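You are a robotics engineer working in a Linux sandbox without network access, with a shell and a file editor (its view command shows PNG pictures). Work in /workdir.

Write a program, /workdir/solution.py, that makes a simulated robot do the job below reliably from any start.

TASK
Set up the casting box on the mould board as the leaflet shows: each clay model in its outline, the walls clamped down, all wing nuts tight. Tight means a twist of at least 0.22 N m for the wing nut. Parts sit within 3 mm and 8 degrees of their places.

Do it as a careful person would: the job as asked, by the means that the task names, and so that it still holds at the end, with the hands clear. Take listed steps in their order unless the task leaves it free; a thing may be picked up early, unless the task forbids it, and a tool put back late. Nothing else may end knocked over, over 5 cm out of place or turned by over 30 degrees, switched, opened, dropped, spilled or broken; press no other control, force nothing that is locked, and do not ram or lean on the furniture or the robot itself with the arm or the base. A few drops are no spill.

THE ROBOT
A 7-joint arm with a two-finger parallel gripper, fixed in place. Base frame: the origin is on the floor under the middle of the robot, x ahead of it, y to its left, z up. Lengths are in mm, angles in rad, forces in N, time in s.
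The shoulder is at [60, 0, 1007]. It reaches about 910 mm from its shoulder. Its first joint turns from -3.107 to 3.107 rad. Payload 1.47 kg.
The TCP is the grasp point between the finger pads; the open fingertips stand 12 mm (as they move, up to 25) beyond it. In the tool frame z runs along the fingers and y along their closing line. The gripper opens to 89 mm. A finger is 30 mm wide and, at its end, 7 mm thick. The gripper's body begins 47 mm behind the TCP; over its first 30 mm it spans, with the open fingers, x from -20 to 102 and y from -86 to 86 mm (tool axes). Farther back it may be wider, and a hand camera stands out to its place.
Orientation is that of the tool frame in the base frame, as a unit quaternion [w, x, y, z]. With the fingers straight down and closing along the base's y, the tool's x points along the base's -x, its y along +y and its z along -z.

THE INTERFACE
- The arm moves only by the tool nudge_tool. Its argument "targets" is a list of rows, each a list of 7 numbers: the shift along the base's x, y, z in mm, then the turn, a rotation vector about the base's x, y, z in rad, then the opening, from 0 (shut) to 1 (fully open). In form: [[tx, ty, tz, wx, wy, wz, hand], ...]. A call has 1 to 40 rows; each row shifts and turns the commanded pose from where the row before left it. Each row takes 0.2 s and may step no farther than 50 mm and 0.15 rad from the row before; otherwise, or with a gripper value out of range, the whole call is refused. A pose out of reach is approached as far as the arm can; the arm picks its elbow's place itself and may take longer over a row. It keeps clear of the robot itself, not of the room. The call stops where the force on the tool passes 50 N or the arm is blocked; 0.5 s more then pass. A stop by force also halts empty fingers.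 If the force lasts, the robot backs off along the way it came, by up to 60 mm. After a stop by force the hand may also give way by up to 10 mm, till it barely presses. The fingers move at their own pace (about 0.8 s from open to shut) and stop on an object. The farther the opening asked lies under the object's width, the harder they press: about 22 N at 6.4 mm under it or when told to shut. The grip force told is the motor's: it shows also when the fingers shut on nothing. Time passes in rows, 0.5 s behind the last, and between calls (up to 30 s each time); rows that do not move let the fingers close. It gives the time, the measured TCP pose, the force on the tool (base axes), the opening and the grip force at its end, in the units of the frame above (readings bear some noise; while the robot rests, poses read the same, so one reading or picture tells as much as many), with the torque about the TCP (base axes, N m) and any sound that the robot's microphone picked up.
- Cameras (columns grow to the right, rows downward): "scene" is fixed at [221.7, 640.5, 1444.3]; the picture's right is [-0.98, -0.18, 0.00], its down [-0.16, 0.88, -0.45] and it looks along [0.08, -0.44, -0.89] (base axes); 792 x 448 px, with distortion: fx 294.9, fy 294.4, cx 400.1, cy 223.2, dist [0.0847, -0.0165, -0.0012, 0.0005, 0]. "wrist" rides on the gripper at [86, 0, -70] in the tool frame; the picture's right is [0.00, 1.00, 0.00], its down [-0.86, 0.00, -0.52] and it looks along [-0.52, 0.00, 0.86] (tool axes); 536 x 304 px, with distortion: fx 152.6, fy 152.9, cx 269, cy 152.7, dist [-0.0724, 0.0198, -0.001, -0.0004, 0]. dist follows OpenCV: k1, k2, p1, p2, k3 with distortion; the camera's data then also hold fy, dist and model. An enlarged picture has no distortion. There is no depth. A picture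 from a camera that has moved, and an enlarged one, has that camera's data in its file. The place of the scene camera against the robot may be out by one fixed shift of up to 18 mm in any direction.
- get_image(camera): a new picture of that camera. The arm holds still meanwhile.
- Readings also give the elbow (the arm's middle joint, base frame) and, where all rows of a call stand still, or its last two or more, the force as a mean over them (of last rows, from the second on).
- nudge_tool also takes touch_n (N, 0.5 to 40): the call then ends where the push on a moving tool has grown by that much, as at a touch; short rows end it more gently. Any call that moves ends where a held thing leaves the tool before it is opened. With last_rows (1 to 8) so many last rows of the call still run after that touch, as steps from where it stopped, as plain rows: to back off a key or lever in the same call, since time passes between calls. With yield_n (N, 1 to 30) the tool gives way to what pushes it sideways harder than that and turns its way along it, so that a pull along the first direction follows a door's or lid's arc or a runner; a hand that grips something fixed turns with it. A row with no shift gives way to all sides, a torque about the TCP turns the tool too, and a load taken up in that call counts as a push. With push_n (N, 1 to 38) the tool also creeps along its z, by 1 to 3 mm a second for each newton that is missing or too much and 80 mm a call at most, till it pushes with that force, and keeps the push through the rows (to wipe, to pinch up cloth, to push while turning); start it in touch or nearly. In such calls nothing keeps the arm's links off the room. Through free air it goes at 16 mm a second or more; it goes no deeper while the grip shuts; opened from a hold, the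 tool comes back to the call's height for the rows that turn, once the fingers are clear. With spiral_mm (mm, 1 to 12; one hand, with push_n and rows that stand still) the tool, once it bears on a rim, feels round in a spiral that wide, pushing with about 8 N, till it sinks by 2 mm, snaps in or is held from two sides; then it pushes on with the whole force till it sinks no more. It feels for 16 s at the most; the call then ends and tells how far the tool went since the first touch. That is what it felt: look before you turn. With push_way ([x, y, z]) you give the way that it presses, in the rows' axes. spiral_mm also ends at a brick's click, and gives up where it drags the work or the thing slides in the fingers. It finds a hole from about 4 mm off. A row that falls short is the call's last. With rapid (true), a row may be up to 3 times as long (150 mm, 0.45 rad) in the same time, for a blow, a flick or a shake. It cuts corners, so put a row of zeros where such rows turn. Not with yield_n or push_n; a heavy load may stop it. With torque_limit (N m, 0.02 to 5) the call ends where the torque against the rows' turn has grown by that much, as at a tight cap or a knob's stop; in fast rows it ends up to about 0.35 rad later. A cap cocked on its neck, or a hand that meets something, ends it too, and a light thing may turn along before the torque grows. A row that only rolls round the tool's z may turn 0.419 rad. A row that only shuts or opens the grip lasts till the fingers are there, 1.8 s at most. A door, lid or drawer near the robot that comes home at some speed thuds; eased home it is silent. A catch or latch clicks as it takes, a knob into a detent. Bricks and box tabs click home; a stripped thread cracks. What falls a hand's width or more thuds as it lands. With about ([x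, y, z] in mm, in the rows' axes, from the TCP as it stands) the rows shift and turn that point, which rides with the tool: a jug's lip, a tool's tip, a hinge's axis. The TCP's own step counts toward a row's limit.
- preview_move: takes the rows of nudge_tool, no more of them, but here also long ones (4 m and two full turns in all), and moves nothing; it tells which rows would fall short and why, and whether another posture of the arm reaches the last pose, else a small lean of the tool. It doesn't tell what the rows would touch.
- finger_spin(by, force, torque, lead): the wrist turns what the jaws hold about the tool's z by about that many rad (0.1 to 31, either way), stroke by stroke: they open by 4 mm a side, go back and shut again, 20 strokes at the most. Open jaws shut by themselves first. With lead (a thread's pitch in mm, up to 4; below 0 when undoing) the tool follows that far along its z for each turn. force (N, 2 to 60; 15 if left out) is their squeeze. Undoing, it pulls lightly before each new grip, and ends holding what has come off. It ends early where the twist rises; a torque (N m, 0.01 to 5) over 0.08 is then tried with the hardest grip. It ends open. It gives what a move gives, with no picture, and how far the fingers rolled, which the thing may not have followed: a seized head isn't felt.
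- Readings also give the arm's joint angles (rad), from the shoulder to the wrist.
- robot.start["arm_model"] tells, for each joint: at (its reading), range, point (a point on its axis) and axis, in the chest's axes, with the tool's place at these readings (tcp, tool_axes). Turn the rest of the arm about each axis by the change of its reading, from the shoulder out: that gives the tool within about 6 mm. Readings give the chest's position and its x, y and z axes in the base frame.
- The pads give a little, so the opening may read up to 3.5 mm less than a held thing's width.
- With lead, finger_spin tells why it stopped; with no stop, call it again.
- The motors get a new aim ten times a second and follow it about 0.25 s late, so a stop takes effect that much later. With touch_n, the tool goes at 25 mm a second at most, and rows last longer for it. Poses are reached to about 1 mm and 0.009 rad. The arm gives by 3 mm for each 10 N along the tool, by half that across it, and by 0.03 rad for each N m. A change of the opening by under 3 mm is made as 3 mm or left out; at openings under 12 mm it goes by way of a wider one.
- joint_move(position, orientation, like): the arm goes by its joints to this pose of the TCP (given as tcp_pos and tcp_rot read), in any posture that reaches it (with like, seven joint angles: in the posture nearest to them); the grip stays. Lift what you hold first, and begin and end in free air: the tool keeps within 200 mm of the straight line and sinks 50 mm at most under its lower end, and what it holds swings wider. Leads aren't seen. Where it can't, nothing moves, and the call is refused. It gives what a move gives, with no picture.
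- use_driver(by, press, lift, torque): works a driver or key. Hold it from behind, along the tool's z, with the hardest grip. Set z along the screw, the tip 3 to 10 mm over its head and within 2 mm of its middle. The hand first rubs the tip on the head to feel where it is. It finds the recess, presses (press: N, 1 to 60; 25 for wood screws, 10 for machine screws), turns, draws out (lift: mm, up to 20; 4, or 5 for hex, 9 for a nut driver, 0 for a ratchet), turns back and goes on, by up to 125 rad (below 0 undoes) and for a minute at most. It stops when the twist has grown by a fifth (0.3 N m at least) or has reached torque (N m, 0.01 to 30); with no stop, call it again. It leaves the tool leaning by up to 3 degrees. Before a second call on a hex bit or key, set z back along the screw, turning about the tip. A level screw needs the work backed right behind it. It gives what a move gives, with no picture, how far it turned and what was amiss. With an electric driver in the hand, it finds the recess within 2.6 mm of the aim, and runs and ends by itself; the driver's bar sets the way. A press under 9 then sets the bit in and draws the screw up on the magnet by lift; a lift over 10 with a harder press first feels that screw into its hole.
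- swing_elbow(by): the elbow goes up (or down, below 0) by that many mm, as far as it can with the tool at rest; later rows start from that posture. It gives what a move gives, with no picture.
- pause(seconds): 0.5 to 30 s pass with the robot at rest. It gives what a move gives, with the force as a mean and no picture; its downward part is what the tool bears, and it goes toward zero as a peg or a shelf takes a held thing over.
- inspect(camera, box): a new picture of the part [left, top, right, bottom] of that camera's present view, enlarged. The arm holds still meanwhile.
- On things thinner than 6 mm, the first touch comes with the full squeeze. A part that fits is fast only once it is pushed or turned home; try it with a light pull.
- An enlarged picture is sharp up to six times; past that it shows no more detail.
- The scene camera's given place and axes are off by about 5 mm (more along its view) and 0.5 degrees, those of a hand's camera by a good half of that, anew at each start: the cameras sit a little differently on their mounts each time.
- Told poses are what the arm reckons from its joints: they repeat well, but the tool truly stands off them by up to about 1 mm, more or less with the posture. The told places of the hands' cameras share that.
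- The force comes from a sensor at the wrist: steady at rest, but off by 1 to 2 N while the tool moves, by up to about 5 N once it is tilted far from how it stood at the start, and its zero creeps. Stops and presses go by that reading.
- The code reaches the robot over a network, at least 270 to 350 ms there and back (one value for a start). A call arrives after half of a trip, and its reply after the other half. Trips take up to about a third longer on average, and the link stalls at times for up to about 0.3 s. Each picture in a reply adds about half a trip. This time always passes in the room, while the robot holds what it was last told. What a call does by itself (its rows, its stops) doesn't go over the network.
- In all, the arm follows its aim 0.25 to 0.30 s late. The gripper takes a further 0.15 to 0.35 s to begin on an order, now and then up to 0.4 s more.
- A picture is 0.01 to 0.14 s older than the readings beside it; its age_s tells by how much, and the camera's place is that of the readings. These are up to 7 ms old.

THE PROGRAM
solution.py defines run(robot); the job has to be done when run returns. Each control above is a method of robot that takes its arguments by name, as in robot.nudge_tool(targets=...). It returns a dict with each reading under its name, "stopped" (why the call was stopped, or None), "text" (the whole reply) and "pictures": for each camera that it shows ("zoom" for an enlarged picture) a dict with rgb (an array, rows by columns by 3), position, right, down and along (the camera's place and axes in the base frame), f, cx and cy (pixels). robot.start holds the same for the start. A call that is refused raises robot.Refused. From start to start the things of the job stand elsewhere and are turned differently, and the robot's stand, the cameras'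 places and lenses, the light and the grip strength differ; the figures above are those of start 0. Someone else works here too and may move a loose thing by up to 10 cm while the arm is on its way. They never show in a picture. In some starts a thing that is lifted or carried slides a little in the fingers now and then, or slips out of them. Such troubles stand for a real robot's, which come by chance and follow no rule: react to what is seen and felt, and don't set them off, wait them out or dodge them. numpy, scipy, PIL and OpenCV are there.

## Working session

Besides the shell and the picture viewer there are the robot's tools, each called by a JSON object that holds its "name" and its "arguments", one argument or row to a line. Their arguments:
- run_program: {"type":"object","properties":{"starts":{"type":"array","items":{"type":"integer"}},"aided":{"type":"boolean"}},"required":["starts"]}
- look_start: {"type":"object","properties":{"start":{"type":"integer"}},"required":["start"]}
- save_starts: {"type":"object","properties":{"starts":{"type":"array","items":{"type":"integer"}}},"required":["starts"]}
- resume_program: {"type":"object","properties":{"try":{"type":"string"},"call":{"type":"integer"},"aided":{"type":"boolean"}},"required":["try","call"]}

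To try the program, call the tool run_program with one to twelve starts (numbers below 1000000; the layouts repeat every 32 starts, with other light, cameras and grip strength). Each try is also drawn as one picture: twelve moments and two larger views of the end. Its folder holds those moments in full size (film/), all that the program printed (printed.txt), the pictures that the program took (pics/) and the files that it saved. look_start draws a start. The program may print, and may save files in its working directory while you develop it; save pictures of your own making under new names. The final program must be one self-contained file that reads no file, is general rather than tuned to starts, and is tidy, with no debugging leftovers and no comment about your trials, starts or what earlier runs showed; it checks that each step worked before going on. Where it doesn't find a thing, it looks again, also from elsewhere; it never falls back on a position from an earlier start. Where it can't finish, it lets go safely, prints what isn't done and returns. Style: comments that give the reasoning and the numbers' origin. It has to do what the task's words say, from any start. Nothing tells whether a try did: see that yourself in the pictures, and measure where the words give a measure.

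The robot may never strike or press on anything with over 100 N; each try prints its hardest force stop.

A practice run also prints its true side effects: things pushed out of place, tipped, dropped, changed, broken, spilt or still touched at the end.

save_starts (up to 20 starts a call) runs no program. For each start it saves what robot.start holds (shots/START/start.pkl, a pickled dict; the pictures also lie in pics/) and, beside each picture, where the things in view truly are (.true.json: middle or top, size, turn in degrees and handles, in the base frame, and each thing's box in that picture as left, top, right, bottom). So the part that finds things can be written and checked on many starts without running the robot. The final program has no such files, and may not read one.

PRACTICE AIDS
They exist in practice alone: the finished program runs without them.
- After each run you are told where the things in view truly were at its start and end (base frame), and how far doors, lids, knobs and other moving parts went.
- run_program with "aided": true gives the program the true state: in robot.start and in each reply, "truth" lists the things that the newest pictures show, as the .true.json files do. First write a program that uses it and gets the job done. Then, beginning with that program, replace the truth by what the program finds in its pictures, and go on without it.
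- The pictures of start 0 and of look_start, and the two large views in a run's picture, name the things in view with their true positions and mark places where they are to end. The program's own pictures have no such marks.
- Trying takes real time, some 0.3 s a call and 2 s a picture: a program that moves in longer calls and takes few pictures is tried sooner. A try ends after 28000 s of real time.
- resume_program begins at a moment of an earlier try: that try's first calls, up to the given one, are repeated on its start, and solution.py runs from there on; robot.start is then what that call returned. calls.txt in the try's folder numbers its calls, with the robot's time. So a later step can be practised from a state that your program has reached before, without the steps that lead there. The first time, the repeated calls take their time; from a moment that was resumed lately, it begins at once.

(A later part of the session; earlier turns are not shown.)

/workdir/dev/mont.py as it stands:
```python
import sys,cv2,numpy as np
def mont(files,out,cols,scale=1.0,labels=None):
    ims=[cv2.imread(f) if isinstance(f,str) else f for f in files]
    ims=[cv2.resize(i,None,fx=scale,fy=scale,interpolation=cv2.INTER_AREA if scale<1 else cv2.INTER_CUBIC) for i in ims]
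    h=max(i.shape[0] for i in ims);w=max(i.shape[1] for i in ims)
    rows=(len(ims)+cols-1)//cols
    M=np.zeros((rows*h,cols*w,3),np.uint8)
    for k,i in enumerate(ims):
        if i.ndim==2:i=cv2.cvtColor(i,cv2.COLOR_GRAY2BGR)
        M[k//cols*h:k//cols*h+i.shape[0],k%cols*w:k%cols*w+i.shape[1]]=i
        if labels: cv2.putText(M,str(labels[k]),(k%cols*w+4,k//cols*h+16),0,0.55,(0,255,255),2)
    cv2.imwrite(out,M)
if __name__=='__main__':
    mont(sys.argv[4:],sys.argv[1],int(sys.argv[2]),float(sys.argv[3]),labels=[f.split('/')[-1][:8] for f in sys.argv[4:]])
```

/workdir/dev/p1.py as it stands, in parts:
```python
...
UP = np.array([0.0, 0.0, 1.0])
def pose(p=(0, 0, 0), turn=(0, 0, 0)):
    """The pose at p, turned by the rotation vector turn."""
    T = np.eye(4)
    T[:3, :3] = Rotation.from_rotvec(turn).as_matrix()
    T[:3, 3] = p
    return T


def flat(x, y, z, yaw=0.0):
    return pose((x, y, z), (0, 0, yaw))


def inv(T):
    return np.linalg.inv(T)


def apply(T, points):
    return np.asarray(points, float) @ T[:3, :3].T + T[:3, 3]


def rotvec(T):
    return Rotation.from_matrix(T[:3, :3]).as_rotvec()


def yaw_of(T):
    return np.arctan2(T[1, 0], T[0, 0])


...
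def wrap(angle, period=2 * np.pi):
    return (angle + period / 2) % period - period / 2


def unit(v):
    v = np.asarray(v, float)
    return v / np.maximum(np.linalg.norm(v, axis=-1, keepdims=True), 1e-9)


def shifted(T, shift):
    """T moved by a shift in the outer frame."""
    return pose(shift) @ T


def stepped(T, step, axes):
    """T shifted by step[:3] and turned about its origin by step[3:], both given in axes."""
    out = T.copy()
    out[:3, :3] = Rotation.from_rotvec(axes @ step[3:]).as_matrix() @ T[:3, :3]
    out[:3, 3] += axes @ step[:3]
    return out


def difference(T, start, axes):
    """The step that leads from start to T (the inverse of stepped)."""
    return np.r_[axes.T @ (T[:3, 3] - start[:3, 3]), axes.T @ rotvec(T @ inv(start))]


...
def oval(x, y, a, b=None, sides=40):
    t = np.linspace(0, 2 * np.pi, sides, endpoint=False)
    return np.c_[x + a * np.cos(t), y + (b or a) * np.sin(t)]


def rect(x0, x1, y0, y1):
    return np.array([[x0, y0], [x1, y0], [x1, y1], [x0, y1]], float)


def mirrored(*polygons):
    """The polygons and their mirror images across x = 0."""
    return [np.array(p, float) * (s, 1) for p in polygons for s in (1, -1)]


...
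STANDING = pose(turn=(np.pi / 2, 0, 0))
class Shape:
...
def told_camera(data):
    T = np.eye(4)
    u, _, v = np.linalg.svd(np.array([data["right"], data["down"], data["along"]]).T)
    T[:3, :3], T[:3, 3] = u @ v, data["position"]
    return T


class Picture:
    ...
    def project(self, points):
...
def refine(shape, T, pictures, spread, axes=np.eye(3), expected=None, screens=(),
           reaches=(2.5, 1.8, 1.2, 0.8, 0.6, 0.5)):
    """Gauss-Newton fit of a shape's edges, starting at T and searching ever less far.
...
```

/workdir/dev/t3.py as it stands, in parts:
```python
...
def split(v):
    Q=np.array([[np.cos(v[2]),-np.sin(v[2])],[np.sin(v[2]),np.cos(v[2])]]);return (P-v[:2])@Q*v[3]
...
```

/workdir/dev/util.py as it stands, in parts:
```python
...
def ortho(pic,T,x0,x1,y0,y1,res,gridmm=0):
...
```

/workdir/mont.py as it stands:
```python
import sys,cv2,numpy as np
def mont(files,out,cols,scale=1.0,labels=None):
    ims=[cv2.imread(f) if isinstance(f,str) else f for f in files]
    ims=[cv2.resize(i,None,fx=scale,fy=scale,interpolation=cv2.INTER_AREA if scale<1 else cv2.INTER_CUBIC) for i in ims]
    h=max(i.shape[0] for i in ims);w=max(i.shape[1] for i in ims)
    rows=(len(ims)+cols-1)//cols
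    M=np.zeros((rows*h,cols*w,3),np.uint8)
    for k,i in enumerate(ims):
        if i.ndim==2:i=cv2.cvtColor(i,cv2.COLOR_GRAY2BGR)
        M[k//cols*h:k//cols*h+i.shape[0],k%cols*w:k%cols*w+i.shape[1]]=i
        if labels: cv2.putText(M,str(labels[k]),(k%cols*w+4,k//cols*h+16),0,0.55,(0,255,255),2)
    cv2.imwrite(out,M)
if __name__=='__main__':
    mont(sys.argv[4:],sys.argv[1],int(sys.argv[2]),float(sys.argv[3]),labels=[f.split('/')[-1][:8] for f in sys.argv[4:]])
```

View /workdir/pics/a.png

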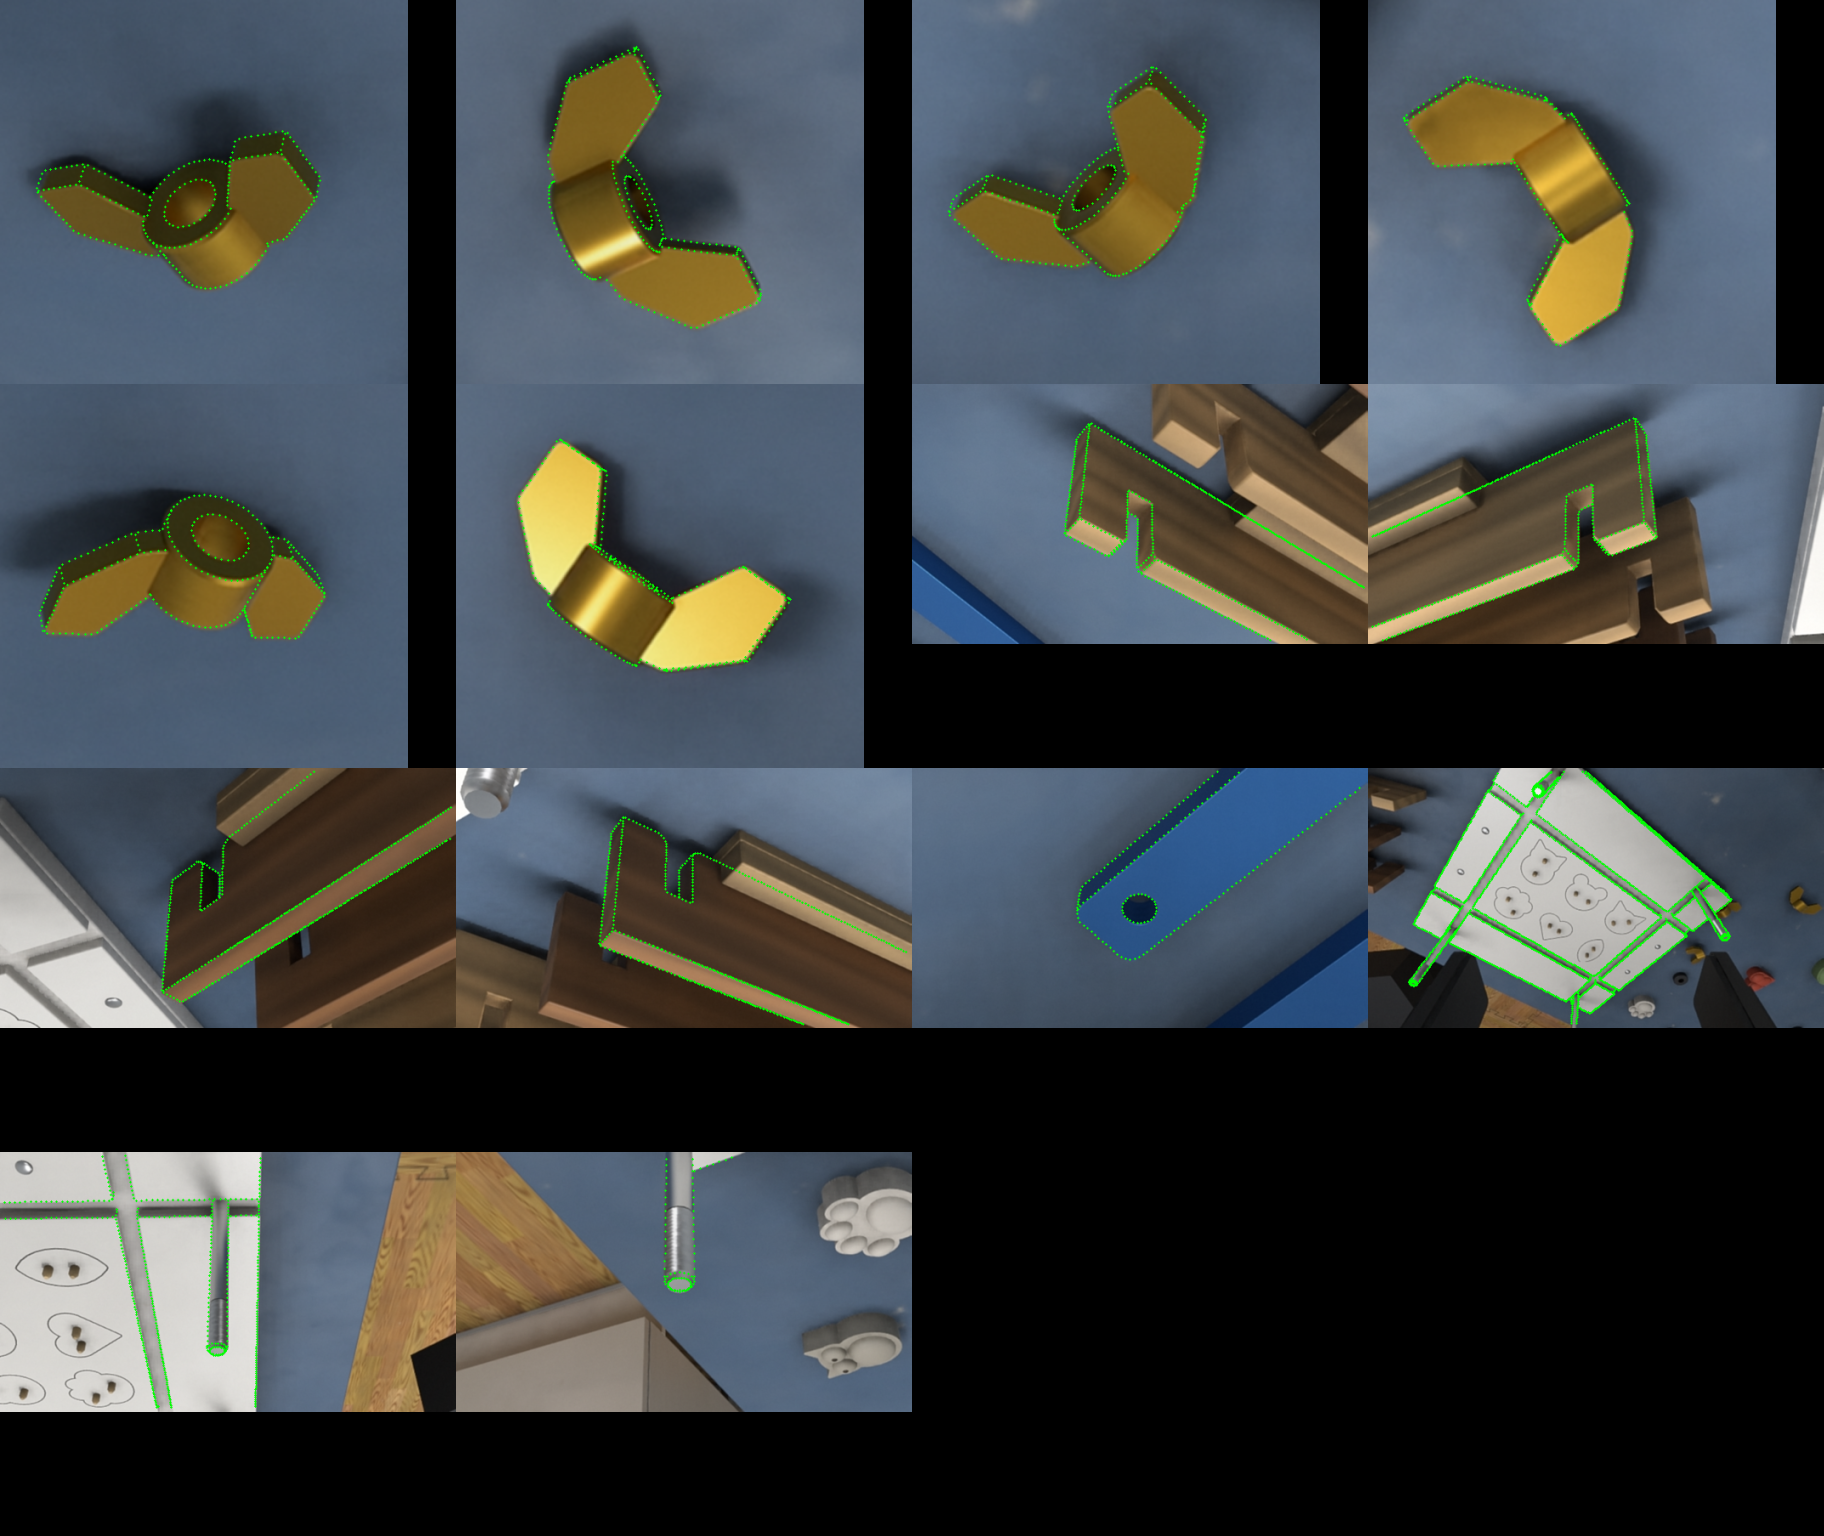

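```bash
cd /workdir; cat > dev/p2.py <<'E'

# ---------------------------------------------------------------------------
# The kit. Its sizes were measured in close-ups from the hand camera.
# Board frame: origin in the middle of its top, x along the long grooves,
# y toward the row of animals.
# ---------------------------------------------------------------------------
BOARD_HALF, BOARD_THICK = (142.0, 137.0), 18.0
GROOVE_X, GROOVE_Y, GROOVE_HALF, GROOVE_DEPTH = 100.0, 72.0, 5.25, 6.0
STUD_Y, STUD_TOP = 118.0, 84.2
STUDS = [(sx * GROOVE_X, sy * STUD_Y) for sy in (1, -1) for sx in (-1, 1)]
MODEL_THICK, WALL_HEIGHT, BAR_THICK, WASHER_THICK = 12.0, 52.0, 12.0, 8.0
WALL_TOP = WALL_HEIGHT - GROOVE_DEPTH
NUT_HEIGHT, NUT_SPAN, NUT_HUB = 21.0, 42.0, 8.0
PITCH = 1.25    # the studs are M8


def leaf_outline():
    t = np.linspace(-1, 1, 25)[:-1]
    half = np.c_[12.8 * (1 - t * t) ** 0.75, 22.8 * t]
    return [np.vstack([half, -half])]


# Each model's place on the board and the convex pieces of its outline.
MODELS = {
    "owl": ((-60, 32), [oval(0, -6, 17), oval(0, 9, 16, 11)] + mirrored([(15.6, 23.6), (15.4, 11), (5.2, 18)])),
    "bear": ((0, 32), [oval(0, -3, 19, 17)] + mirrored(oval(14, 13, 7, sides=24))),
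    "pig": ((60, 32), [oval(0, -2, 19, 17)] + mirrored([(19.8, 19.6), (17.4, 4), (4.3, 13)])),
    "paw": ((-60, -32), [oval(0, -6.2, 17, 14), rect(-12, 12, 0, 13)]
            + mirrored(oval(14.8, 5.6, 6.7, 7.8, 24), oval(6, 14.7, 6.2, 6.9, 24))),
    "heart": ((0, -32), [np.array([(0, -20.9), (18, -0.1), (0, 7), (-18, -0.1)])] + mirrored(oval(9.5, 7, 11))),
    "leaf": ((60, -32), leaf_outline()),
}


def wall_shape(half_length, slot, slots_up):
    """A 9 mm board with two slots, 10.7 mm wide and half its height deep, chamfered at their mouths."""
    a, b, c, h = slot - 5.35, slot + 5.35, 2.0, WALL_HEIGHT
    pieces = [np.array([(-a, 0), (a, 0), (a, h - c), (a - c, h), (c - a, h), (-a, h - c)]),
              rect(-half_length, half_length, 0, 25.4)]
    pieces += mirrored([(b, 0), (half_length, 0), (half_length, h), (b + c, h), (b, h - c)])
    return Shape([(p if slots_up else (0, h) + p * (1, -1), -4.5, 4.5, STANDING) for p in pieces],
                 step=2.0, bevel=0.3)


def bar_shape():
    t = np.linspace(0, np.pi / 2, 6)
    corner = np.c_[128.5 + 4.5 * np.cos(t), 7.5 + 4.5 * np.sin(t)]
    outline = np.vstack([corner, corner[::-1] * (-1, 1), -corner, corner[::-1] * (1, -1)])
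    return Shape([(outline, 0, BAR_THICK)], [(s * STUD_Y, 0, BAR_THICK, 4.75, 1) for s in (1, -1)],
                 step=2.5, bevel=0.15)


def nut_shape():
    """The origin is in the middle of the hub's foot, the wings spread along x."""
    wing = [(7, 1), (12.1, 2), (NUT_SPAN / 2, 9.9), (NUT_SPAN / 2, NUT_HEIGHT), (12.9, NUT_HEIGHT), (7, 11)]
    return Shape([(oval(0, 0, NUT_HUB, sides=28), 0, 10.9)] + [(w, -2, 2, STANDING) for w in mirrored(wing)],
                 [(0, 0, 0, 4.25, -1), (0, 0, 10.9, 4.25, 1)], step=1.0, bevel=0.15)


def board_shape():
    def fields(half, groove):
        return [(-half, -groove - GROOVE_HALF), (GROOVE_HALF - groove, groove - GROOVE_HALF),
                (groove + GROOVE_HALF, half)]

    x, y = BOARD_HALF
    prisms = [(rect(-x, x, -y, y), -BOARD_THICK, -GROOVE_DEPTH)]
    prisms += [(rect(*a, *b), -BOARD_THICK, 0) for a in fields(x, GROOVE_X) for b in fields(y, GROOVE_Y)]
    return Shape(prisms, step=3.0, bevel=0.3)


SHAPES = {name: Shape([(p, 0, MODEL_THICK) for p in pieces]) for name, (_, pieces) in MODELS.items()}
SHAPES.update({
    "long wall": wall_shape(124.0, GROOVE_X, True),
    "short wall": wall_shape(96.0, GROOVE_Y, False),
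    "bar": bar_shape(),
    "washer": Shape([(oval(0, 0, 11), 0, WASHER_THICK)], [(0, 0, WASHER_THICK, 4.6, 1)], bevel=0.3),
    "nut": nut_shape(),
})
BOARD = board_shape()
# A stud ends in a 1 mm chamfer.
STUD = Shape([(oval(0, 0, 3.95, sides=20), 0, STUD_TOP - 1)], [(0, 0, STUD_TOP, 3.0, 1)], step=2.0)


def printed_outlines():
    """Points and tangents of the lines printed on the board, which run 1.5 mm outside the models."""
    points, tangents = [], []
    for name, (place, _) in MODELS.items():
        shape = SHAPES[name]
        foot = np.flatnonzero(shape.face_b[:, 2] < -0.5)
        line = shape.point[foot] + 1.5 * shape.face_a[foot]
        clear = np.linalg.norm(line[:, None] - shape.point[foot], axis=2).min(1) > 1.45
        points.append(line[clear] + (*place, 0))
        tangents.append(shape.tangent[foot][clear])
    return np.vstack(points), np.vstack(tangents)


OUTLINES, OUTLINE_TANGENTS = printed_outlines()

E
cat > dev/p3.py <<'E'

# ---------------------------------------------------------------------------
# The hand and the arm.
# ---------------------------------------------------------------------------
FULL_GAP = 88.7
FINGERS_DOWN = pose(turn=(0, np.pi, 0))


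def tip_length(gap):
    """How far the fingertips stand beyond the TCP: they swing on 55 mm links, from 12 out to 25 mm."""
    return np.sqrt(55.0 ** 2 - (gap / 2 - 8.9) ** 2) - 30.0


class Failed(Exception):
    """A step didn't work."""


class Arm:
    def __init__(self, robot):
        self.robot = robot
        self._read(robot.start)
        self.hand = min(1.0, self.gap / FULL_GAP)
        model, chest = robot.start["arm_model"], np.array(robot.start["chest position"])
        self.zero, self.limits = np.array(model["at"]), np.array(model["range"])
        self.points, self.axes = np.array(model["point"]) + chest, unit(model["axis"])
        self.shoulder = self.points[0]
        self.home = pose(np.array(model["tcp"]) + chest)
        self.home[:3, :3] = Rotation.from_matrix(np.array(model["tool_axes"]).T).as_matrix()

    def _read(self, reply):
        w, x, y, z = reply["tcp_rot"]
        self.T = pose(reply["tcp_pos"], Rotation.from_quat([x, y, z, w]).as_rotvec())
        self.gap, self.joints = reply["finger_gap"], np.array(reply["joint angles"])
        self.force, self.torque = np.array(reply["force"]), np.array(reply["wrist_torque"])
        self.stopped, self.text = reply["stopped"], reply["text"]
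        return reply

    def call(self, control, **arguments):
        return self._read(getattr(self.robot, control)(**arguments))

    # A tool pose is described by the bearing, radius and height of the TCP about the shoulder,
    # the wrist's angle, and the lean from the vertical. Paths that are straight in these
    # keep the same distance from the robot and never cross the wrist's end stop.
    def polar(self, T):
        x, y = T[:2, 3] - self.shoulder[:2]
        bearing, axis = np.arctan2(y, x), np.cross(-UP, T[:3, 2])
        lean = unit(axis) * np.arctan2(np.linalg.norm(axis), -T[2, 2])
        yaw = yaw_of(pose(turn=-lean) @ T @ FINGERS_DOWN)
        return np.r_[bearing, np.hypot(x, y), T[2, 3], wrap(bearing - yaw - np.pi), lean[:2]]

    def cartesian(self, polar):
        bearing, radius, z, wrist, *lean = polar
        x, y = self.shoulder[:2] + radius * np.array([np.cos(bearing), np.sin(bearing)])
        return pose((x, y, z), (*lean, 0)) @ flat(0, 0, 0, bearing - wrist - np.pi) @ FINGERS_DOWN

    def radius(self, point):
        return np.linalg.norm(point[:2] - self.shoulder[:2])

    def posture(self, T):
        """The joints for a tool pose with the elbow straight up (third joint at 0); None if out of reach."""
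        bearing, radius, _, wrist, *_ = self.polar(T)
        bend = np.interp(radius, (200, 700), (2.9, 0.9))
        q = np.array([bearing, 1.35 - 0.6 * bend, 0, bend, 0, 1.0, wrist])
        for _ in range(25):
            turns = Rotation.from_rotvec(self.axes * (q - self.zero)[:, None]).as_matrix()
            chain, axes, points = np.eye(4), [], []
            for R, axis, point in zip(turns, self.axes, self.points):
                axes.append(chain[:3, :3] @ axis)
                points.append(apply(chain, point))
                chain = chain @ np.vstack([np.c_[R, point - R @ point], (0, 0, 0, 1)])
            tool = chain @ self.home
            # Lengths count in units of 300 mm, about a link, to be of a size with the angles.
            error = difference(T, tool, np.eye(3)) / (300, 300, 300, 1, 1, 1)
            if np.linalg.norm(error) < 1e-3:
                inside = (q > self.limits[:, 0] + 0.02).all() and (q < self.limits[:, 1] - 0.02).all()
                return q if inside and q[3] > 0.6 else None    # the arm is stretched straight at 0.4
            J = np.c_[np.cross(axes, tool[:3, 3] - points) / 300, axes].T
            J[:, 2] = 0
            q = q + np.clip(J.T @ np.linalg.solve(J @ J.T + 1e-3 * np.eye(6), error), -0.4, 0.4)
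        return None

    def path(self, start, target, step=45.0, turn=0.135):
        """The poses after start on the way to target."""
        a, b = self.polar(start), self.polar(target)
        b[0] = a[0] + wrap(b[0] - a[0])
        length = np.linalg.norm(target[:3, 3] - start[:3, 3])
        if length < 80 and np.linalg.norm(rotvec(target @ inv(start))) < 0.3:
            way = difference(target, start, np.eye(3))
            n = int(max(length / step, np.linalg.norm(way[3:]) / turn)) + 1
            return [stepped(start, way * (i + 1) / n, np.eye(3)) for i in range(n)]
        d = b - a
        length = np.linalg.norm([d[0] * max(a[1], b[1]), d[1], d[2]])
        n = int(max(length / step, np.hypot(d[0] - d[3], 1.5 * np.linalg.norm(d[4:])) / turn) * 1.05) + 1
        return [self.cartesian(a + d * (i + 1) / n) for i in range(n)]

    def rows(self, steps, **options):
        rows = [[*map(float, step), float(self.hand)] for step in steps]
        for i in range(0, len(rows), 40):
            self.call("nudge_tool", targets=rows[i:i + 40], **options)
            if self.stopped:
                break

    def follow(self, poses, rest=2, **options):
        """Moves through the poses; rest rows at the end let the lagging motors arrive."""
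        steps = [difference(b, a, np.eye(3)) for a, b in zip([self.T] + poses, poses)]
        self.rows(steps + [np.zeros(6)] * rest, **options)

    def move(self, target, step=45.0, turn=0.135, **options):
        self.follow(self.path(self.T, target, step, turn), **options)

    def error(self, target):
        way = difference(target, self.T, np.eye(3))
        return np.linalg.norm(way[:3]), np.linalg.norm(way[3:])

    def set_gap(self, gap):
        self.hand = float(np.clip(gap / FULL_GAP, 0, 1))
        self.rows([np.zeros(6)] * 2)

    def straighten(self):
        """Brings the elbow back over the arm's plane; the tool stays where it is."""
        q = self.posture(self.T)
        if q is not None:
            x, y, z, w = Rotation.from_matrix(self.T[:3, :3]).as_quat()
            self.call("joint_move", position=self.T[:3, 3].tolist(), orientation=[w, x, y, z], like=q.tolist())

E
cat > dev/x0.py <<'E'
import pickle
np.set_printoptions(precision=2,suppress=True,linewidth=200)
CAL0=pose([2.118,-0.015,3.671],np.radians([0.114,0.239,-0.345]))
B0=flat(452.0,311.8,757.5,-0.7817)
class X:
    def __init__(s,robot):
        s.r=robot;s.a=Arm(robot);s.shots=[]
        s.mount=inv(s.a.T)@told_camera(robot.start['pictures']['wrist']) if robot.start['pictures'].get('wrist') else None
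        M=np.eye(4);M[:3,:3]=np.array([[0,1,0],[-0.8557,0,-0.5175],[-0.5175,0,0.8557]]).T;M[:3,3]=[87.2,-.4,-69.4];s.mount=M
    def lens(s):
        C=s.a.T@s.mount
        return Picture(dict(rgb=np.zeros((304,536,3),np.uint8),f=152.6,fy=152.9,cx=269,cy=152.7,dist=[-0.0724,0.0198,-0.001,-0.0004,0],position=C[:3,3],right=C[:3,0],down=C[:3,1],along=C[:3,2]),CAL0)
    def zoom(s,pts,tag=''):
        uv=s.lens().project(pts);c=(uv.min(0)+uv.max(0))/2;h=(uv.max(0)-uv.min(0))/2+3
        k=max(h[0]/268,h[1]/152,1/6);h=np.array([268,152])*k;c=np.clip(c,h,[536,304]-h)
        box=[int(round(v)) for v in (*(c-h),*(c+h))]
        d=s.r.inspect(camera='wrist',box=box)['pictures']['zoom']
        s.shots.append(dict(tag=tag,pic=d,T=s.a.T,gap=s.a.gap))
        return Picture(d,CAL0)
    def scene(s,box,tag='scene'):
        d=s.r.inspect(camera='scene',box=box)['pictures']['zoom'];s.shots.append(dict(tag=tag,pic=d,T=s.a.T,gap=s.a.gap))
    def save(s): pickle.dump(s.shots,open('shots.pkl','wb'))
    def log(s,t=''):
        a=s.a;print(t,a.T[:3,3],'gap',a.gap,'F',a.force,'M',a.torque,'stop',a.stopped,[l for l in a.text.split('\n') if not l.split(':')[0] in('t','tcp_pos','tcp_rot','force','wrist_torque','finger_gap','grip_force','joint angles','elbow','chest position','chest axes',"joints allow a turn about the tool's z of")])
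    def up(s,z=930):
        T=s.a.T.copy();T[2,3]=max(z,T[2,3]);s.a.move(T)
    def over(s,T,z=930):
        s.up(z);T=T.copy();T[2,3]=z;s.a.move(T)
        if abs(s.a.joints[2])>.4:s.a.straighten()
    def exact(s,T):
        for i in range(3):
            s.a.move(T);e=s.a.error(T)
            if e[0]<.25 and e[1]<.003:break
        print('  exact',i,e)
def fingers(gap):
    t=tip_length(gap);g=gap/2
    return Shape([(rect(-16,16,s*g,s*(g+7)),-30,t) for s in(1,-1)]+[(rect(-16,16,s*g,s*(g+11.5)),-30,t-18) for s in(1,-1)],step=9)
def cube(T,shape,m=6): 
    lo,hi=shape.vertices.min(0)-m,shape.vertices.max(0)+m
    return apply(T,[[x,y,z] for x in(lo[0],hi[0]) for y in(lo[1],hi[1]) for z in(lo[2],hi[2])])
E
cat > dev/e1.py <<'E'
def run(robot):
    x=X(robot);a=x.a
    print(robot.preview_move(targets=[[500,0,0,0,0,0,1]]))
    # the hand seen from the scene camera
    sc=robot.start['pictures']['scene'];P=Picture(sc,np.eye(4))
    c=np.array([330,400,1080.]);v=unit(c-sc['position'])
    for w in (0,1):
        z=unit(np.cross(v,np.cross([.6,0.2,-1],v)));y=v if w==0 else np.cross(z,v);T=np.eye(4);T[:3,:3]=np.array([np.cross(y,z),y,z]).T;T[:3,3]=c
        if abs(a.polar(T)[3])>2.3:T=T@flat(0,0,0,np.pi)
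        print(a.posture(T));a.move(T);x.log('side');a.set_gap(88 if w else 40)
        u=P.project(apply(a.T,[0,0,-70]));x.scene([int(u[0]-200),max(0,int(u[1]-113)),int(u[0]+200),int(u[1]+113)])
    a.move(a.cartesian([0.6,400,1000,0,0,0]))
    for name,T0,g in (('paw',flat(540.6,107.2,739.5,np.radians(149.3)),np.pi/2),('owl',flat(584,13.2,739.5,np.radians(141.9)),0),('heart',flat(718.5,152.4,739.3,np.radians(90.7)),np.pi/2)):
        sh=SHAPES[name];goal=B0@flat(*MODELS[name][0],0)
        opts=[flat(0,-3 if name=='owl' else 0,2.5+23.6,g+np.pi/2+k)@FINGERS_DOWN for k in(0,np.pi)]
        G=min(opts,key=lambda G:max(abs(a.polar(T0@G)[3]),abs(a.polar(goal@G)[3])))
        a.set_gap(58);x.over(T0@G,900);a.move(shifted(T0@G,(0,0,50)))
        p=x.zoom(cube(T0,sh),name);f=refine(sh,T0,[p],[5,5,.4,.003,.003,.2],screens=[(fingers(a.gap),a.T)]);print(name,f.T[:3,3],np.degrees(yaw_of(f.T)),f.support,f.count);T0=f.T
        x.exact(T0@G);a.set_gap(0);x.log('grip');H=inv(a.T)@T0
        x.over(goal@inv(H),900);x.exact(shifted(goal@inv(H),(0,0,16)));x.log('hover')
        p=x.zoom(cube(a.T@H,sh,14),name+'h');Tt=p.told@inv(x.mount)
        f=refine(sh,Tt@H,[p],[2,1,1,.03,.05,.1],axes=Tt[:3,:3],screens=[(fingers(a.gap+2),Tt)]);print('inhand',difference(f.T,Tt@H,Tt[:3,:3])*[1,1,1,57,57,57],f.support,f.count)
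        H=inv(Tt)@f.T
        x.exact(shifted(goal@inv(H),(0,0,11)))
        for i in range(8):
            a.rows([[0,0,-1.6,0,0,0]]+[[0]*6]*2);x.log('  down %.1f'%(inv(goal)@a.T@H)[2,3])
            if a.force[2]>12:break
        a.set_gap(a.gap+8);x.log('open');a.move(shifted(a.T,(0,0,50)))
        p=x.zoom(cube(goal,sh),name+'p');f=refine(sh,goal,[p],[3,3,3,.1,.1,.2],screens=[(fingers(a.gap),a.T)]);print('placed',difference(f.T,goal,goal[:3,:3])*[1,1,1,57,57,57],f.support,f.count)
    x.up();x.save()
E
cat dev/p1.py dev/p2.py dev/p3.py dev/x0.py dev/e1.py > solution.py; python3 -c "import solution"
```

```text
(no output)
```

{"name": "run_program", "arguments": {
  "starts": [0]
}}

```text
start 0: the program ran to its end; ended at 177 s after 96 calls; force stops 0; side effects: none; picture: runs/008_start0/film.png
truly, at the start (base frame, mm): owl model middle [584.0, 12.0, 749.0], turned 142.0 degrees; bear model middle [745.0, -110.0, 749.0], turned -47.0 degrees; pig model middle [723.0, -30.0, 748.0], turned -159.0 degrees; paw model middle [540.0, 106.0, 748.0], turned 149.0 degrees; heart model middle [720.0, 152.0, 748.0], turned 90.0 degrees; leaf model middle [812.0, 155.0, 748.0], turned 11.0 degrees; long mould wall middle [217.0, 506.0, 772.0], turned -22.0 degrees; short mould wall middle [183.0, 421.0, 772.0], turned -22.0 degrees; clamp bar middle [394.0, 695.0, 746.0], turned -40.0 degrees; long mould wall middle [234.0, 549.0, 772.0], turned -22.0 degrees; short mould wall middle [200.0, 464.0, 772.0], turned -22.0 degrees; clamp bar middle [328.0, 671.0, 746.0], turned -42.0 degrees; thick washer middle [601.0, 162.0, 744.0], turned -74.0 degrees; thick washer middle [631.0, -85.0, 744.0], turned 66.0 degrees; thick washer middle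 [663.0, 25.0, 744.0], turned -113.0 degrees; thick washer middle [816.0, 2.0, 744.0], turned -112.0 degrees
truly, at the end (base frame, mm): owl model middle [433.0, 377.0, 767.0], turned -45.0 degrees; bear model middle [745.0, -110.0, 749.0], turned -47.0 degrees; pig model middle [723.0, -30.0, 748.0], turned -159.0 degrees; paw model middle [389.0, 331.0, 766.0], turned -45.0 degrees; heart model middle [429.0, 287.0, 766.0], turned -45.0 degrees; leaf model middle [812.0, 155.0, 748.0], turned 11.0 degrees; long mould wall middle [217.0, 506.0, 772.0], turned -22.0 degrees; short mould wall middle [183.0, 421.0, 772.0], turned -22.0 degrees; clamp bar middle [394.0, 695.0, 746.0], turned -40.0 degrees; long mould wall middle [234.0, 549.0, 772.0], turned -22.0 degrees; short mould wall middle [200.0, 464.0, 772.0], turned -22.0 degrees; clamp bar middle [328.0, 671.0, 746.0], turned -42.0 degrees; thick washer middle [816.0, 2.0, 744.0], turned -112.0 degrees; wing nut middle [744.0, 287.0, 748.0], turned 135.0 degrees; wing nut middle [649.0, 283.0, 748.0], turned 32.0 degrees; wing nut middle [619.0, 214.0, 748.0], turned -69.0 degrees
.6 787. ] gap 33.6 F [-0.8 -0.8 -0.7] M [-0.01  0.06  0.  ] stop None ['mean force: [-0.74, -0.73, -0.17]']
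  down 1.9 [429.9 374.6 786. ] gap 33.6 F [-0.3 -0.3 -0.5] M [-0.02  0.01  0.  ] stop None ['mean force: [-0.63, -0.62, -0.31]']
  down -0.1 [429.9 374.6 784. ] gap 33.6 F [-0.1  0.  -0.5] M [0.01 0.   0.01] stop None ['mean force: [-0.08, -0.2, -0.52]']
  down -0.1 [429.9 374.6 784. ] gap 33.6 F [-0.7 -0.6  2.4] M [-0.01 -0.02  0.02] stop None ['mean force: [-0.68, -0.84, 1.84]']
open [430.  374.9 782.9] gap 41.6 F [-0.1 -0.1 -0.3] M [ 0.02 -0.01  0.  ] stop None ['mean force: [-0.25, -0.27, 0.26]']
placed [ 0.09  1.67  0.99  1.32 -0.83  0.23] 0.9302325581395349 172
heart [718.44 152.5  739.2 ] 90.78024569160789 0.9416058394160584 137
  exact 2 (np.float64(0.35935150314881703), np.float64(0.004177563494414145))
grip [718.7 152.6 765.1] gap 38.0 F [-0.1 -0.4 -0.5] M [0.08 0.   0.  ] stop None ['mean force: [-0.01, -0.32, -0.52]']
  exact 2 (np.float64(0.41825116719222327), np.float64(0.009097649168247544))
hover [429.1 288.5 799.3] gap 38.0 F [ 0.  -0.2 -0.9] M [0.04 0.01 0.  ] stop None ['mean force: [-0.01, -0.28, -0.95]']
inhand [-0.45 -0.92  0.09  0.11 -0.37 -0.56] 0.9761904761904762 126
  exact 2 (np.float64(0.9495261828663253), np.float64(0.007660427386377994))
  down 9.7 [428.4 287.3 793.2] gap 38.0 F [-0.2 -0.5 -0.9] M [ 0.07 -0.04  0.  ] stop None ['mean force: [-0.09, -0.43, -0.9]']
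  down 8.7 [428.3 287.4 792.2] gap 38.0 F [-0.1 -0.3 -0.7] M [ 0.04 -0.01  0.  ] stop None ['mean force: [-0.02, -0.34, -0.64]']
  down 6.6 [428.3 287.5 790.1] gap 38.0 F [-0.1 -0.3 -1. ] M [ 0.04 -0.02  0.  ] stop None ['mean force: [-0.12, -0.32, -0.9]']
  down 4.5 [428.3 287.7 788. ] gap 38.0 F [ 0.  -0.4 -0.5] M [0.06 0.01 0.  ] stop None ['mean force: [0.05, -0.34, -0.71]']
  down 3.3 [428.3 287.4 786.8] gap 38.0 F [ 0.1 -0.3 -0.8] M [0.05 0.02 0.  ] stop None ['mean force: [0.1, -0.36, -0.78]']
  down 2.2 [428.3 287.6 785.7] gap 38.0 F [-0.1 -0.2 -0.6] M [ 0.03 -0.02 -0.01] stop None ['mean force: [-0.07, -0.27, -0.79]']
  down 0.0 [428.3 287.5 783.5] gap 38.0 F [ 0.  -0.1 -0.7] M [ 0.02 -0.01 -0.01] stop None ['mean force: [0.04, -0.07, -0.73]']
  down -0.4 [428.4 287.6 783.1] gap 38.0 F [-0.5 -0.5  2.2] M [-0.01  0.03  0.  ] stop None ['mean force: [-0.32, -0.38, 1.54]']
open [428.2 287.7 781.9] gap 46.0 F [ 0.  -0.3 -0.4] M [0.04 0.   0.  ] stop None ['mean force: [-0.12, -0.16, 0.45]']
placed [-0.18 -0.45 -0.95  0.18  0.2  -0.15] 0.927007299270073 137
```

```bash
cd /workdir; R=$(ls -d runs/* | tail -1); head -c 4500 $R/printed.txt; python3 -c "
from mont import *
import glob,pickle
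S=pickle.load(open('$R/shots.pkl','rb'))
mont([s['pic']['rgb'][:,:,::-1] for s in S[:2]],'pics/b.png',2,1)
mont([s['pic']['rgb'][:,:,::-1] for s in S[2:]],'pics/a.png',3,.8)
"
```

```text
{'stopped': None, 'text': 'would fall short: row 1 (row 1: the arm is stretched; short by 198.0 mm and 0.0 rad; no clear posture reaches the last pose from here)', 'would fall short': 'row 1 (row 1: the arm is stretched; short by 198.0 mm and 0.0 rad; no clear posture reaches the last pose from here)', 'pictures': {}}
[ 0.81 -0.39  0.    2.76 -0.49 -0.44  1.43]
side [ 329.3  400.1 1080.9] gap 88.7 F [ 0.  -0.3  0.4] M [-0.02  0.05  0.03] stop None ['mean force: [-0.14, -0.24, 0.65]']
[ 0.81 -0.39  0.    2.75 -0.49 -0.44 -0.14]
side [ 331.5  400.4 1079.9] gap 40.5 F [-0.3  0.1  0.5] M [-0.06  0.04 -0.01] stop None ['mean force: [-0.22, -0.06, 0.56]']
paw [540.64 107.18 739.64] 149.32176272493666 0.9743589743589743 156
  exact 2 (np.float64(1.0108915434675037), np.float64(0.005803467958836964))
grip [541.  107.9 766.2] gap 41.2 F [ 0.1 -0.3 -0.1] M [ 0.04  0.01 -0.01] stop None ['mean force: [0.05, -0.26, -0.08]']
  exact 2 (np.float64(0.44787074848651265), np.float64(0.0032549889638361705))
hover [386.1 331.  799.8] gap 41.2 F [ 0.6  0.  -0.5] M [0.   0.1  0.01] stop None ['mean force: [0.42, -0.09, -0.44]']
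inhand [-0.24 -1.17  0.02 -0.14 -0.23 -1.24] 0.910958904109589 146
  exact 2 (np.float64(0.7687186136921708), np.float64(0.003529437434929938))
  down 8.9 [387.3 331.1 793. ] gap 41.2 F [ 0.3 -0.1 -0.8] M [0.01 0.05 0.  ] stop None ['mean force: [0.21, -0.11, -0.72]']
  down 7.8 [387.1 331.3 791.9] gap 41.2 F [ 0.3  0.  -0.6] M [0.   0.05 0.01] stop None ['mean force: [0.38, -0.08, -0.65]']
  down 5.4 [387.3 331.4 789.5] gap 41.2 F [ 0.2 -0.1 -0.6] M [0.   0.04 0.01] stop None ['mean force: [0.21, -0.04, -0.64]']
  down 4.3 [387.3 331.6 788.4] gap 41.2 F [ 0.2  0.1 -0.5] M [0.02 0.06 0.  ] stop None ['mean force: [0.14, 0.07, -0.5]']
  down 2.1 [387.4 331.7 786.2] gap 41.2 F [-0.1  0.  -0.3] M [0.03 0.02 0.  ] stop None ['mean force: [-0.04, 0.03, -0.35]']
  down 0.8 [387.4 331.7 784.9] gap 41.2 F [ 0.4  0.  -0.4] M [0.02 0.07 0.  ] stop None ['mean force: [0.16, 0.08, -0.3]']
  down 0.1 [387.5 331.8 784.2] gap 41.2 F [-0.1 -0.4  2.2] M [0.03 0.03 0.  ] stop None ['mean force: [-0.2, -0.41, 1.58]']
  down 0.1 [387.5 331.9 784.2] gap 41.2 F [-0.6 -0.3  4.5] M [-0.08  0.07  0.  ] stop None ['mean force: [-0.87, -1.09, 4.7]']
open [387.4 331.8 784.2] gap 49.6 F [ 0.3 -0.1 -0.1] M [0.01 0.05 0.01] stop None ['mean force: [0.35, -0.06, -0.05]']
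placed [-3.45  0.07  3.66 -0.52  4.51 -0.44] 0.8193548387096774 155
owl [584.13  13.11 739.4 ] 141.8903006723764 0.9602272727272727 176
  exact 2 (np.float64(0.7643303938422686), np.float64(0.003092653198916757))
grip [585.3  15.7 765.6] gap 33.6 F [-0.1 -0.3 -0.2] M [0.02 0.01 0.  ] stop None ['mean force: [0.16, -0.3, -0.21]']
  exact 2 (np.float64(0.828326512279047), np.float64(0.0045286337253495615))
hover [431.3 374.3 799.5] gap 33.6 F [ 0.  -0.5 -0.7] M [0.06 0.   0.  ] stop None ['mean force: [-0.04, -0.34, -0.69]']
inhand [ 0.16  0.76  0.44 -0.05 -0.06 -0.21] 0.9580838323353293 167
  exact 2 (np.float64(0.6089636068591928), np.float64(0.0037440285760412316))
  down 9.3 [430.6 375.  793.4] gap 33.6 F [ 0.1  0.  -0.7] M [0.01 0.02 0.01] stop None ['mean force: [0.19, 0.06, -0.68]']
  down 8.5 [430.4 374.9 792.6] gap 33.6 F [ 0.1  0.1 -0.6] M [-0.02  0.02  0.  ] stop None ['mean force: [0.03, 0.02, -0.7]']
  down 6.1 [430.2 375.1 790.2] gap 33.6 F [ 0.1 -0.1 -0.6] M [0.01 0.02 0.  ] stop None ['mean force: [0.17, -0.1, -0.53]']
  down 5.0 [430.  374.8 789.1] gap 33.6 F [ 0.1 -0.1 -0.3] M [-0.01  0.05  0.  ] stop None ['mean force: [-0.07, -0.32, -0.27]']
  down 2.9 [429.8 374.6 787. ] gap 33.6 F [-0.8 -0.8 -0.7] M [-0.01  0.06  0.  ] stop None ['mean force: [-0.74, -0.73, -0.17]']
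  down 1.9 [429.9 374.6 786. ] gap 33.6 F [-0.3 -0.3 -0.5] M [-0.02  0.01  0.  ] stop None ['mean force: [-0.63, -0.62, -0.31]']
  down -0.1 [429.9 374.6 784. ] gap 33.6 F [-0.1  0.  -0.5] M [0.01 0.   0.01] stop None ['mean force: [-0.08, -0.2, -0.52]']
  down -0.1 [429.9 374.6 784. ] gap 33.6 F [-0.7 -0.6  2.4] M [-0.01 -0.02  0.02] stop None ['mean force: [-0.68, -0.84, 1.84]']
open [430.  374.9 782.9] gap 41.6 F [-0.1 -0.1 -0.3] M [ 0.02 -0.01  0.  ] stop None ['mean force: [-0.25, -0.27, 0.26]']
placed [ 0.09  1.67  0.99  1.32 -0.83  0.23] 0.9302325581395349 172
heart [718.44 152.5  739.2 ] 90.78024569160789 0.9416058394160584 137
  exact 2 (np.float64(0.35935150314881703), np.float64(0.004177563494414145))
grip [718.7 152.6 765.1] gap 38.0 F [-0.1 -0.4 -0.5] M [0.08 0.   0.  ] stop None ['me
```

View /workdir/pics/a.png

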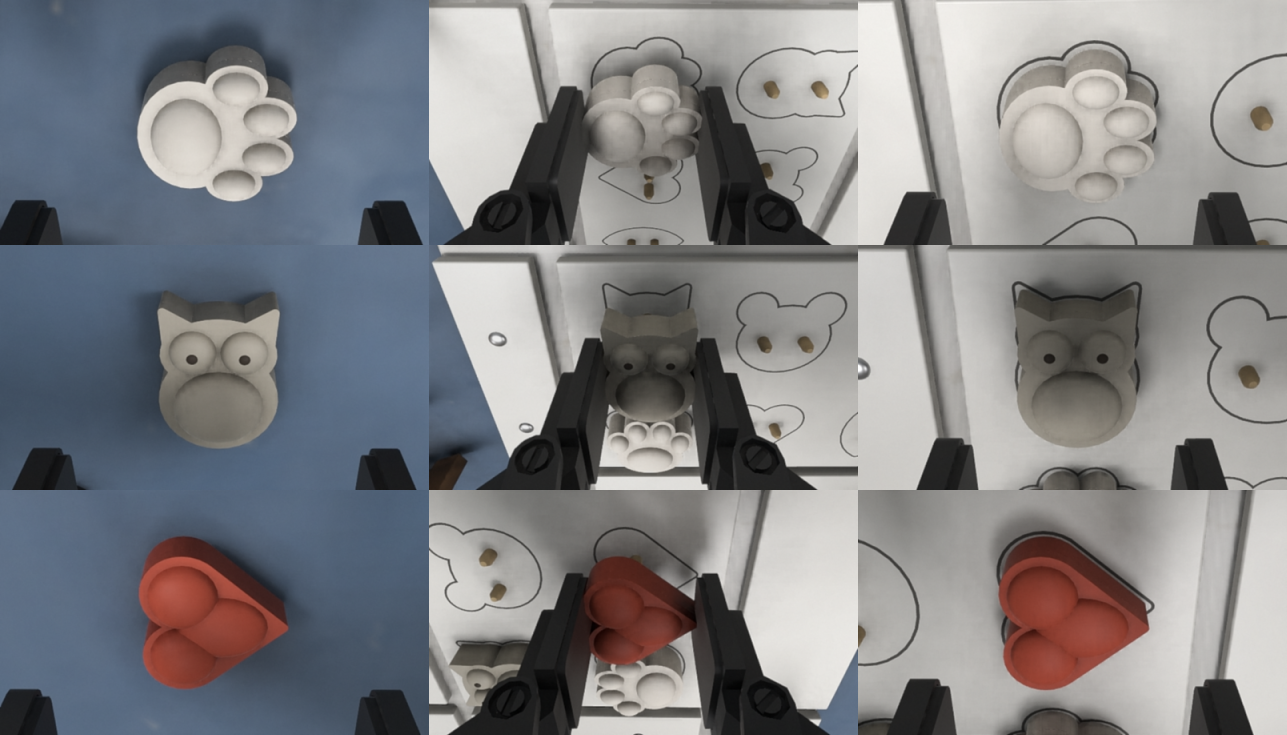

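View /workdir/pics/b.png

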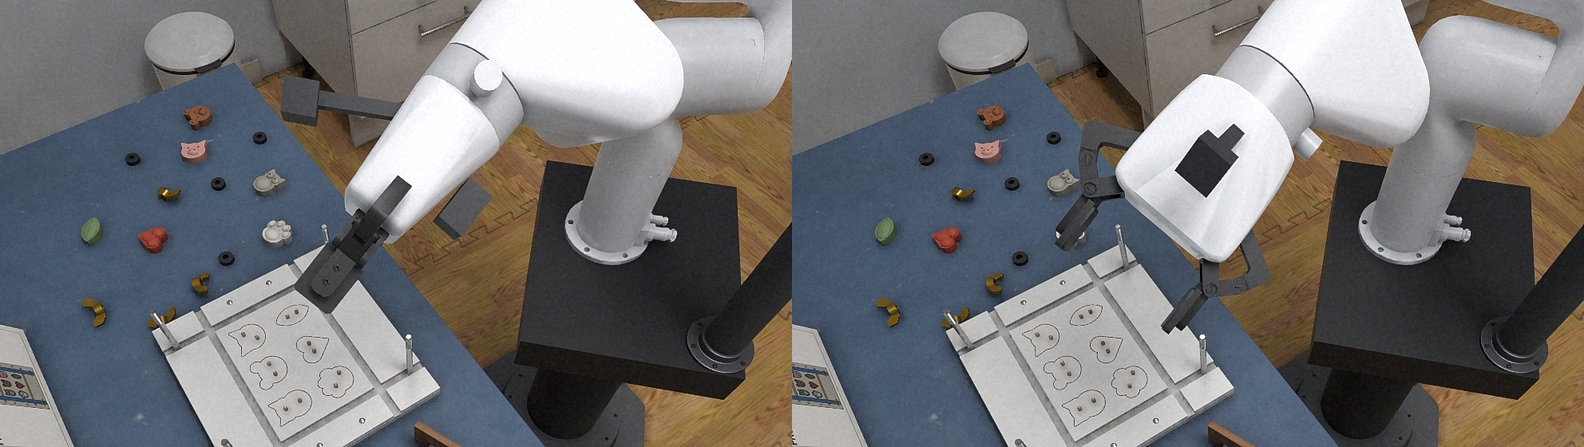

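```bash
cd /workdir; cat > dev/t8.py <<'E'
from util import *
S=pickle.load(open('runs/008_start0/shots.pkl','rb'))
a=ortho(Picture(S[0]['pic'],np.eye(4)),S[0]['T']@STANDING,-160,160,-260,50,.45,20)
b=ortho(Picture(S[1]['pic'],np.eye(4)),S[1]['T']@flat(0,0,0,np.pi/2)@STANDING,-160,160,-260,50,.45,20)
mont([a,b],'pics/a.png',2)
E
python3 dev/t8.py
```

```text
(no output)
```

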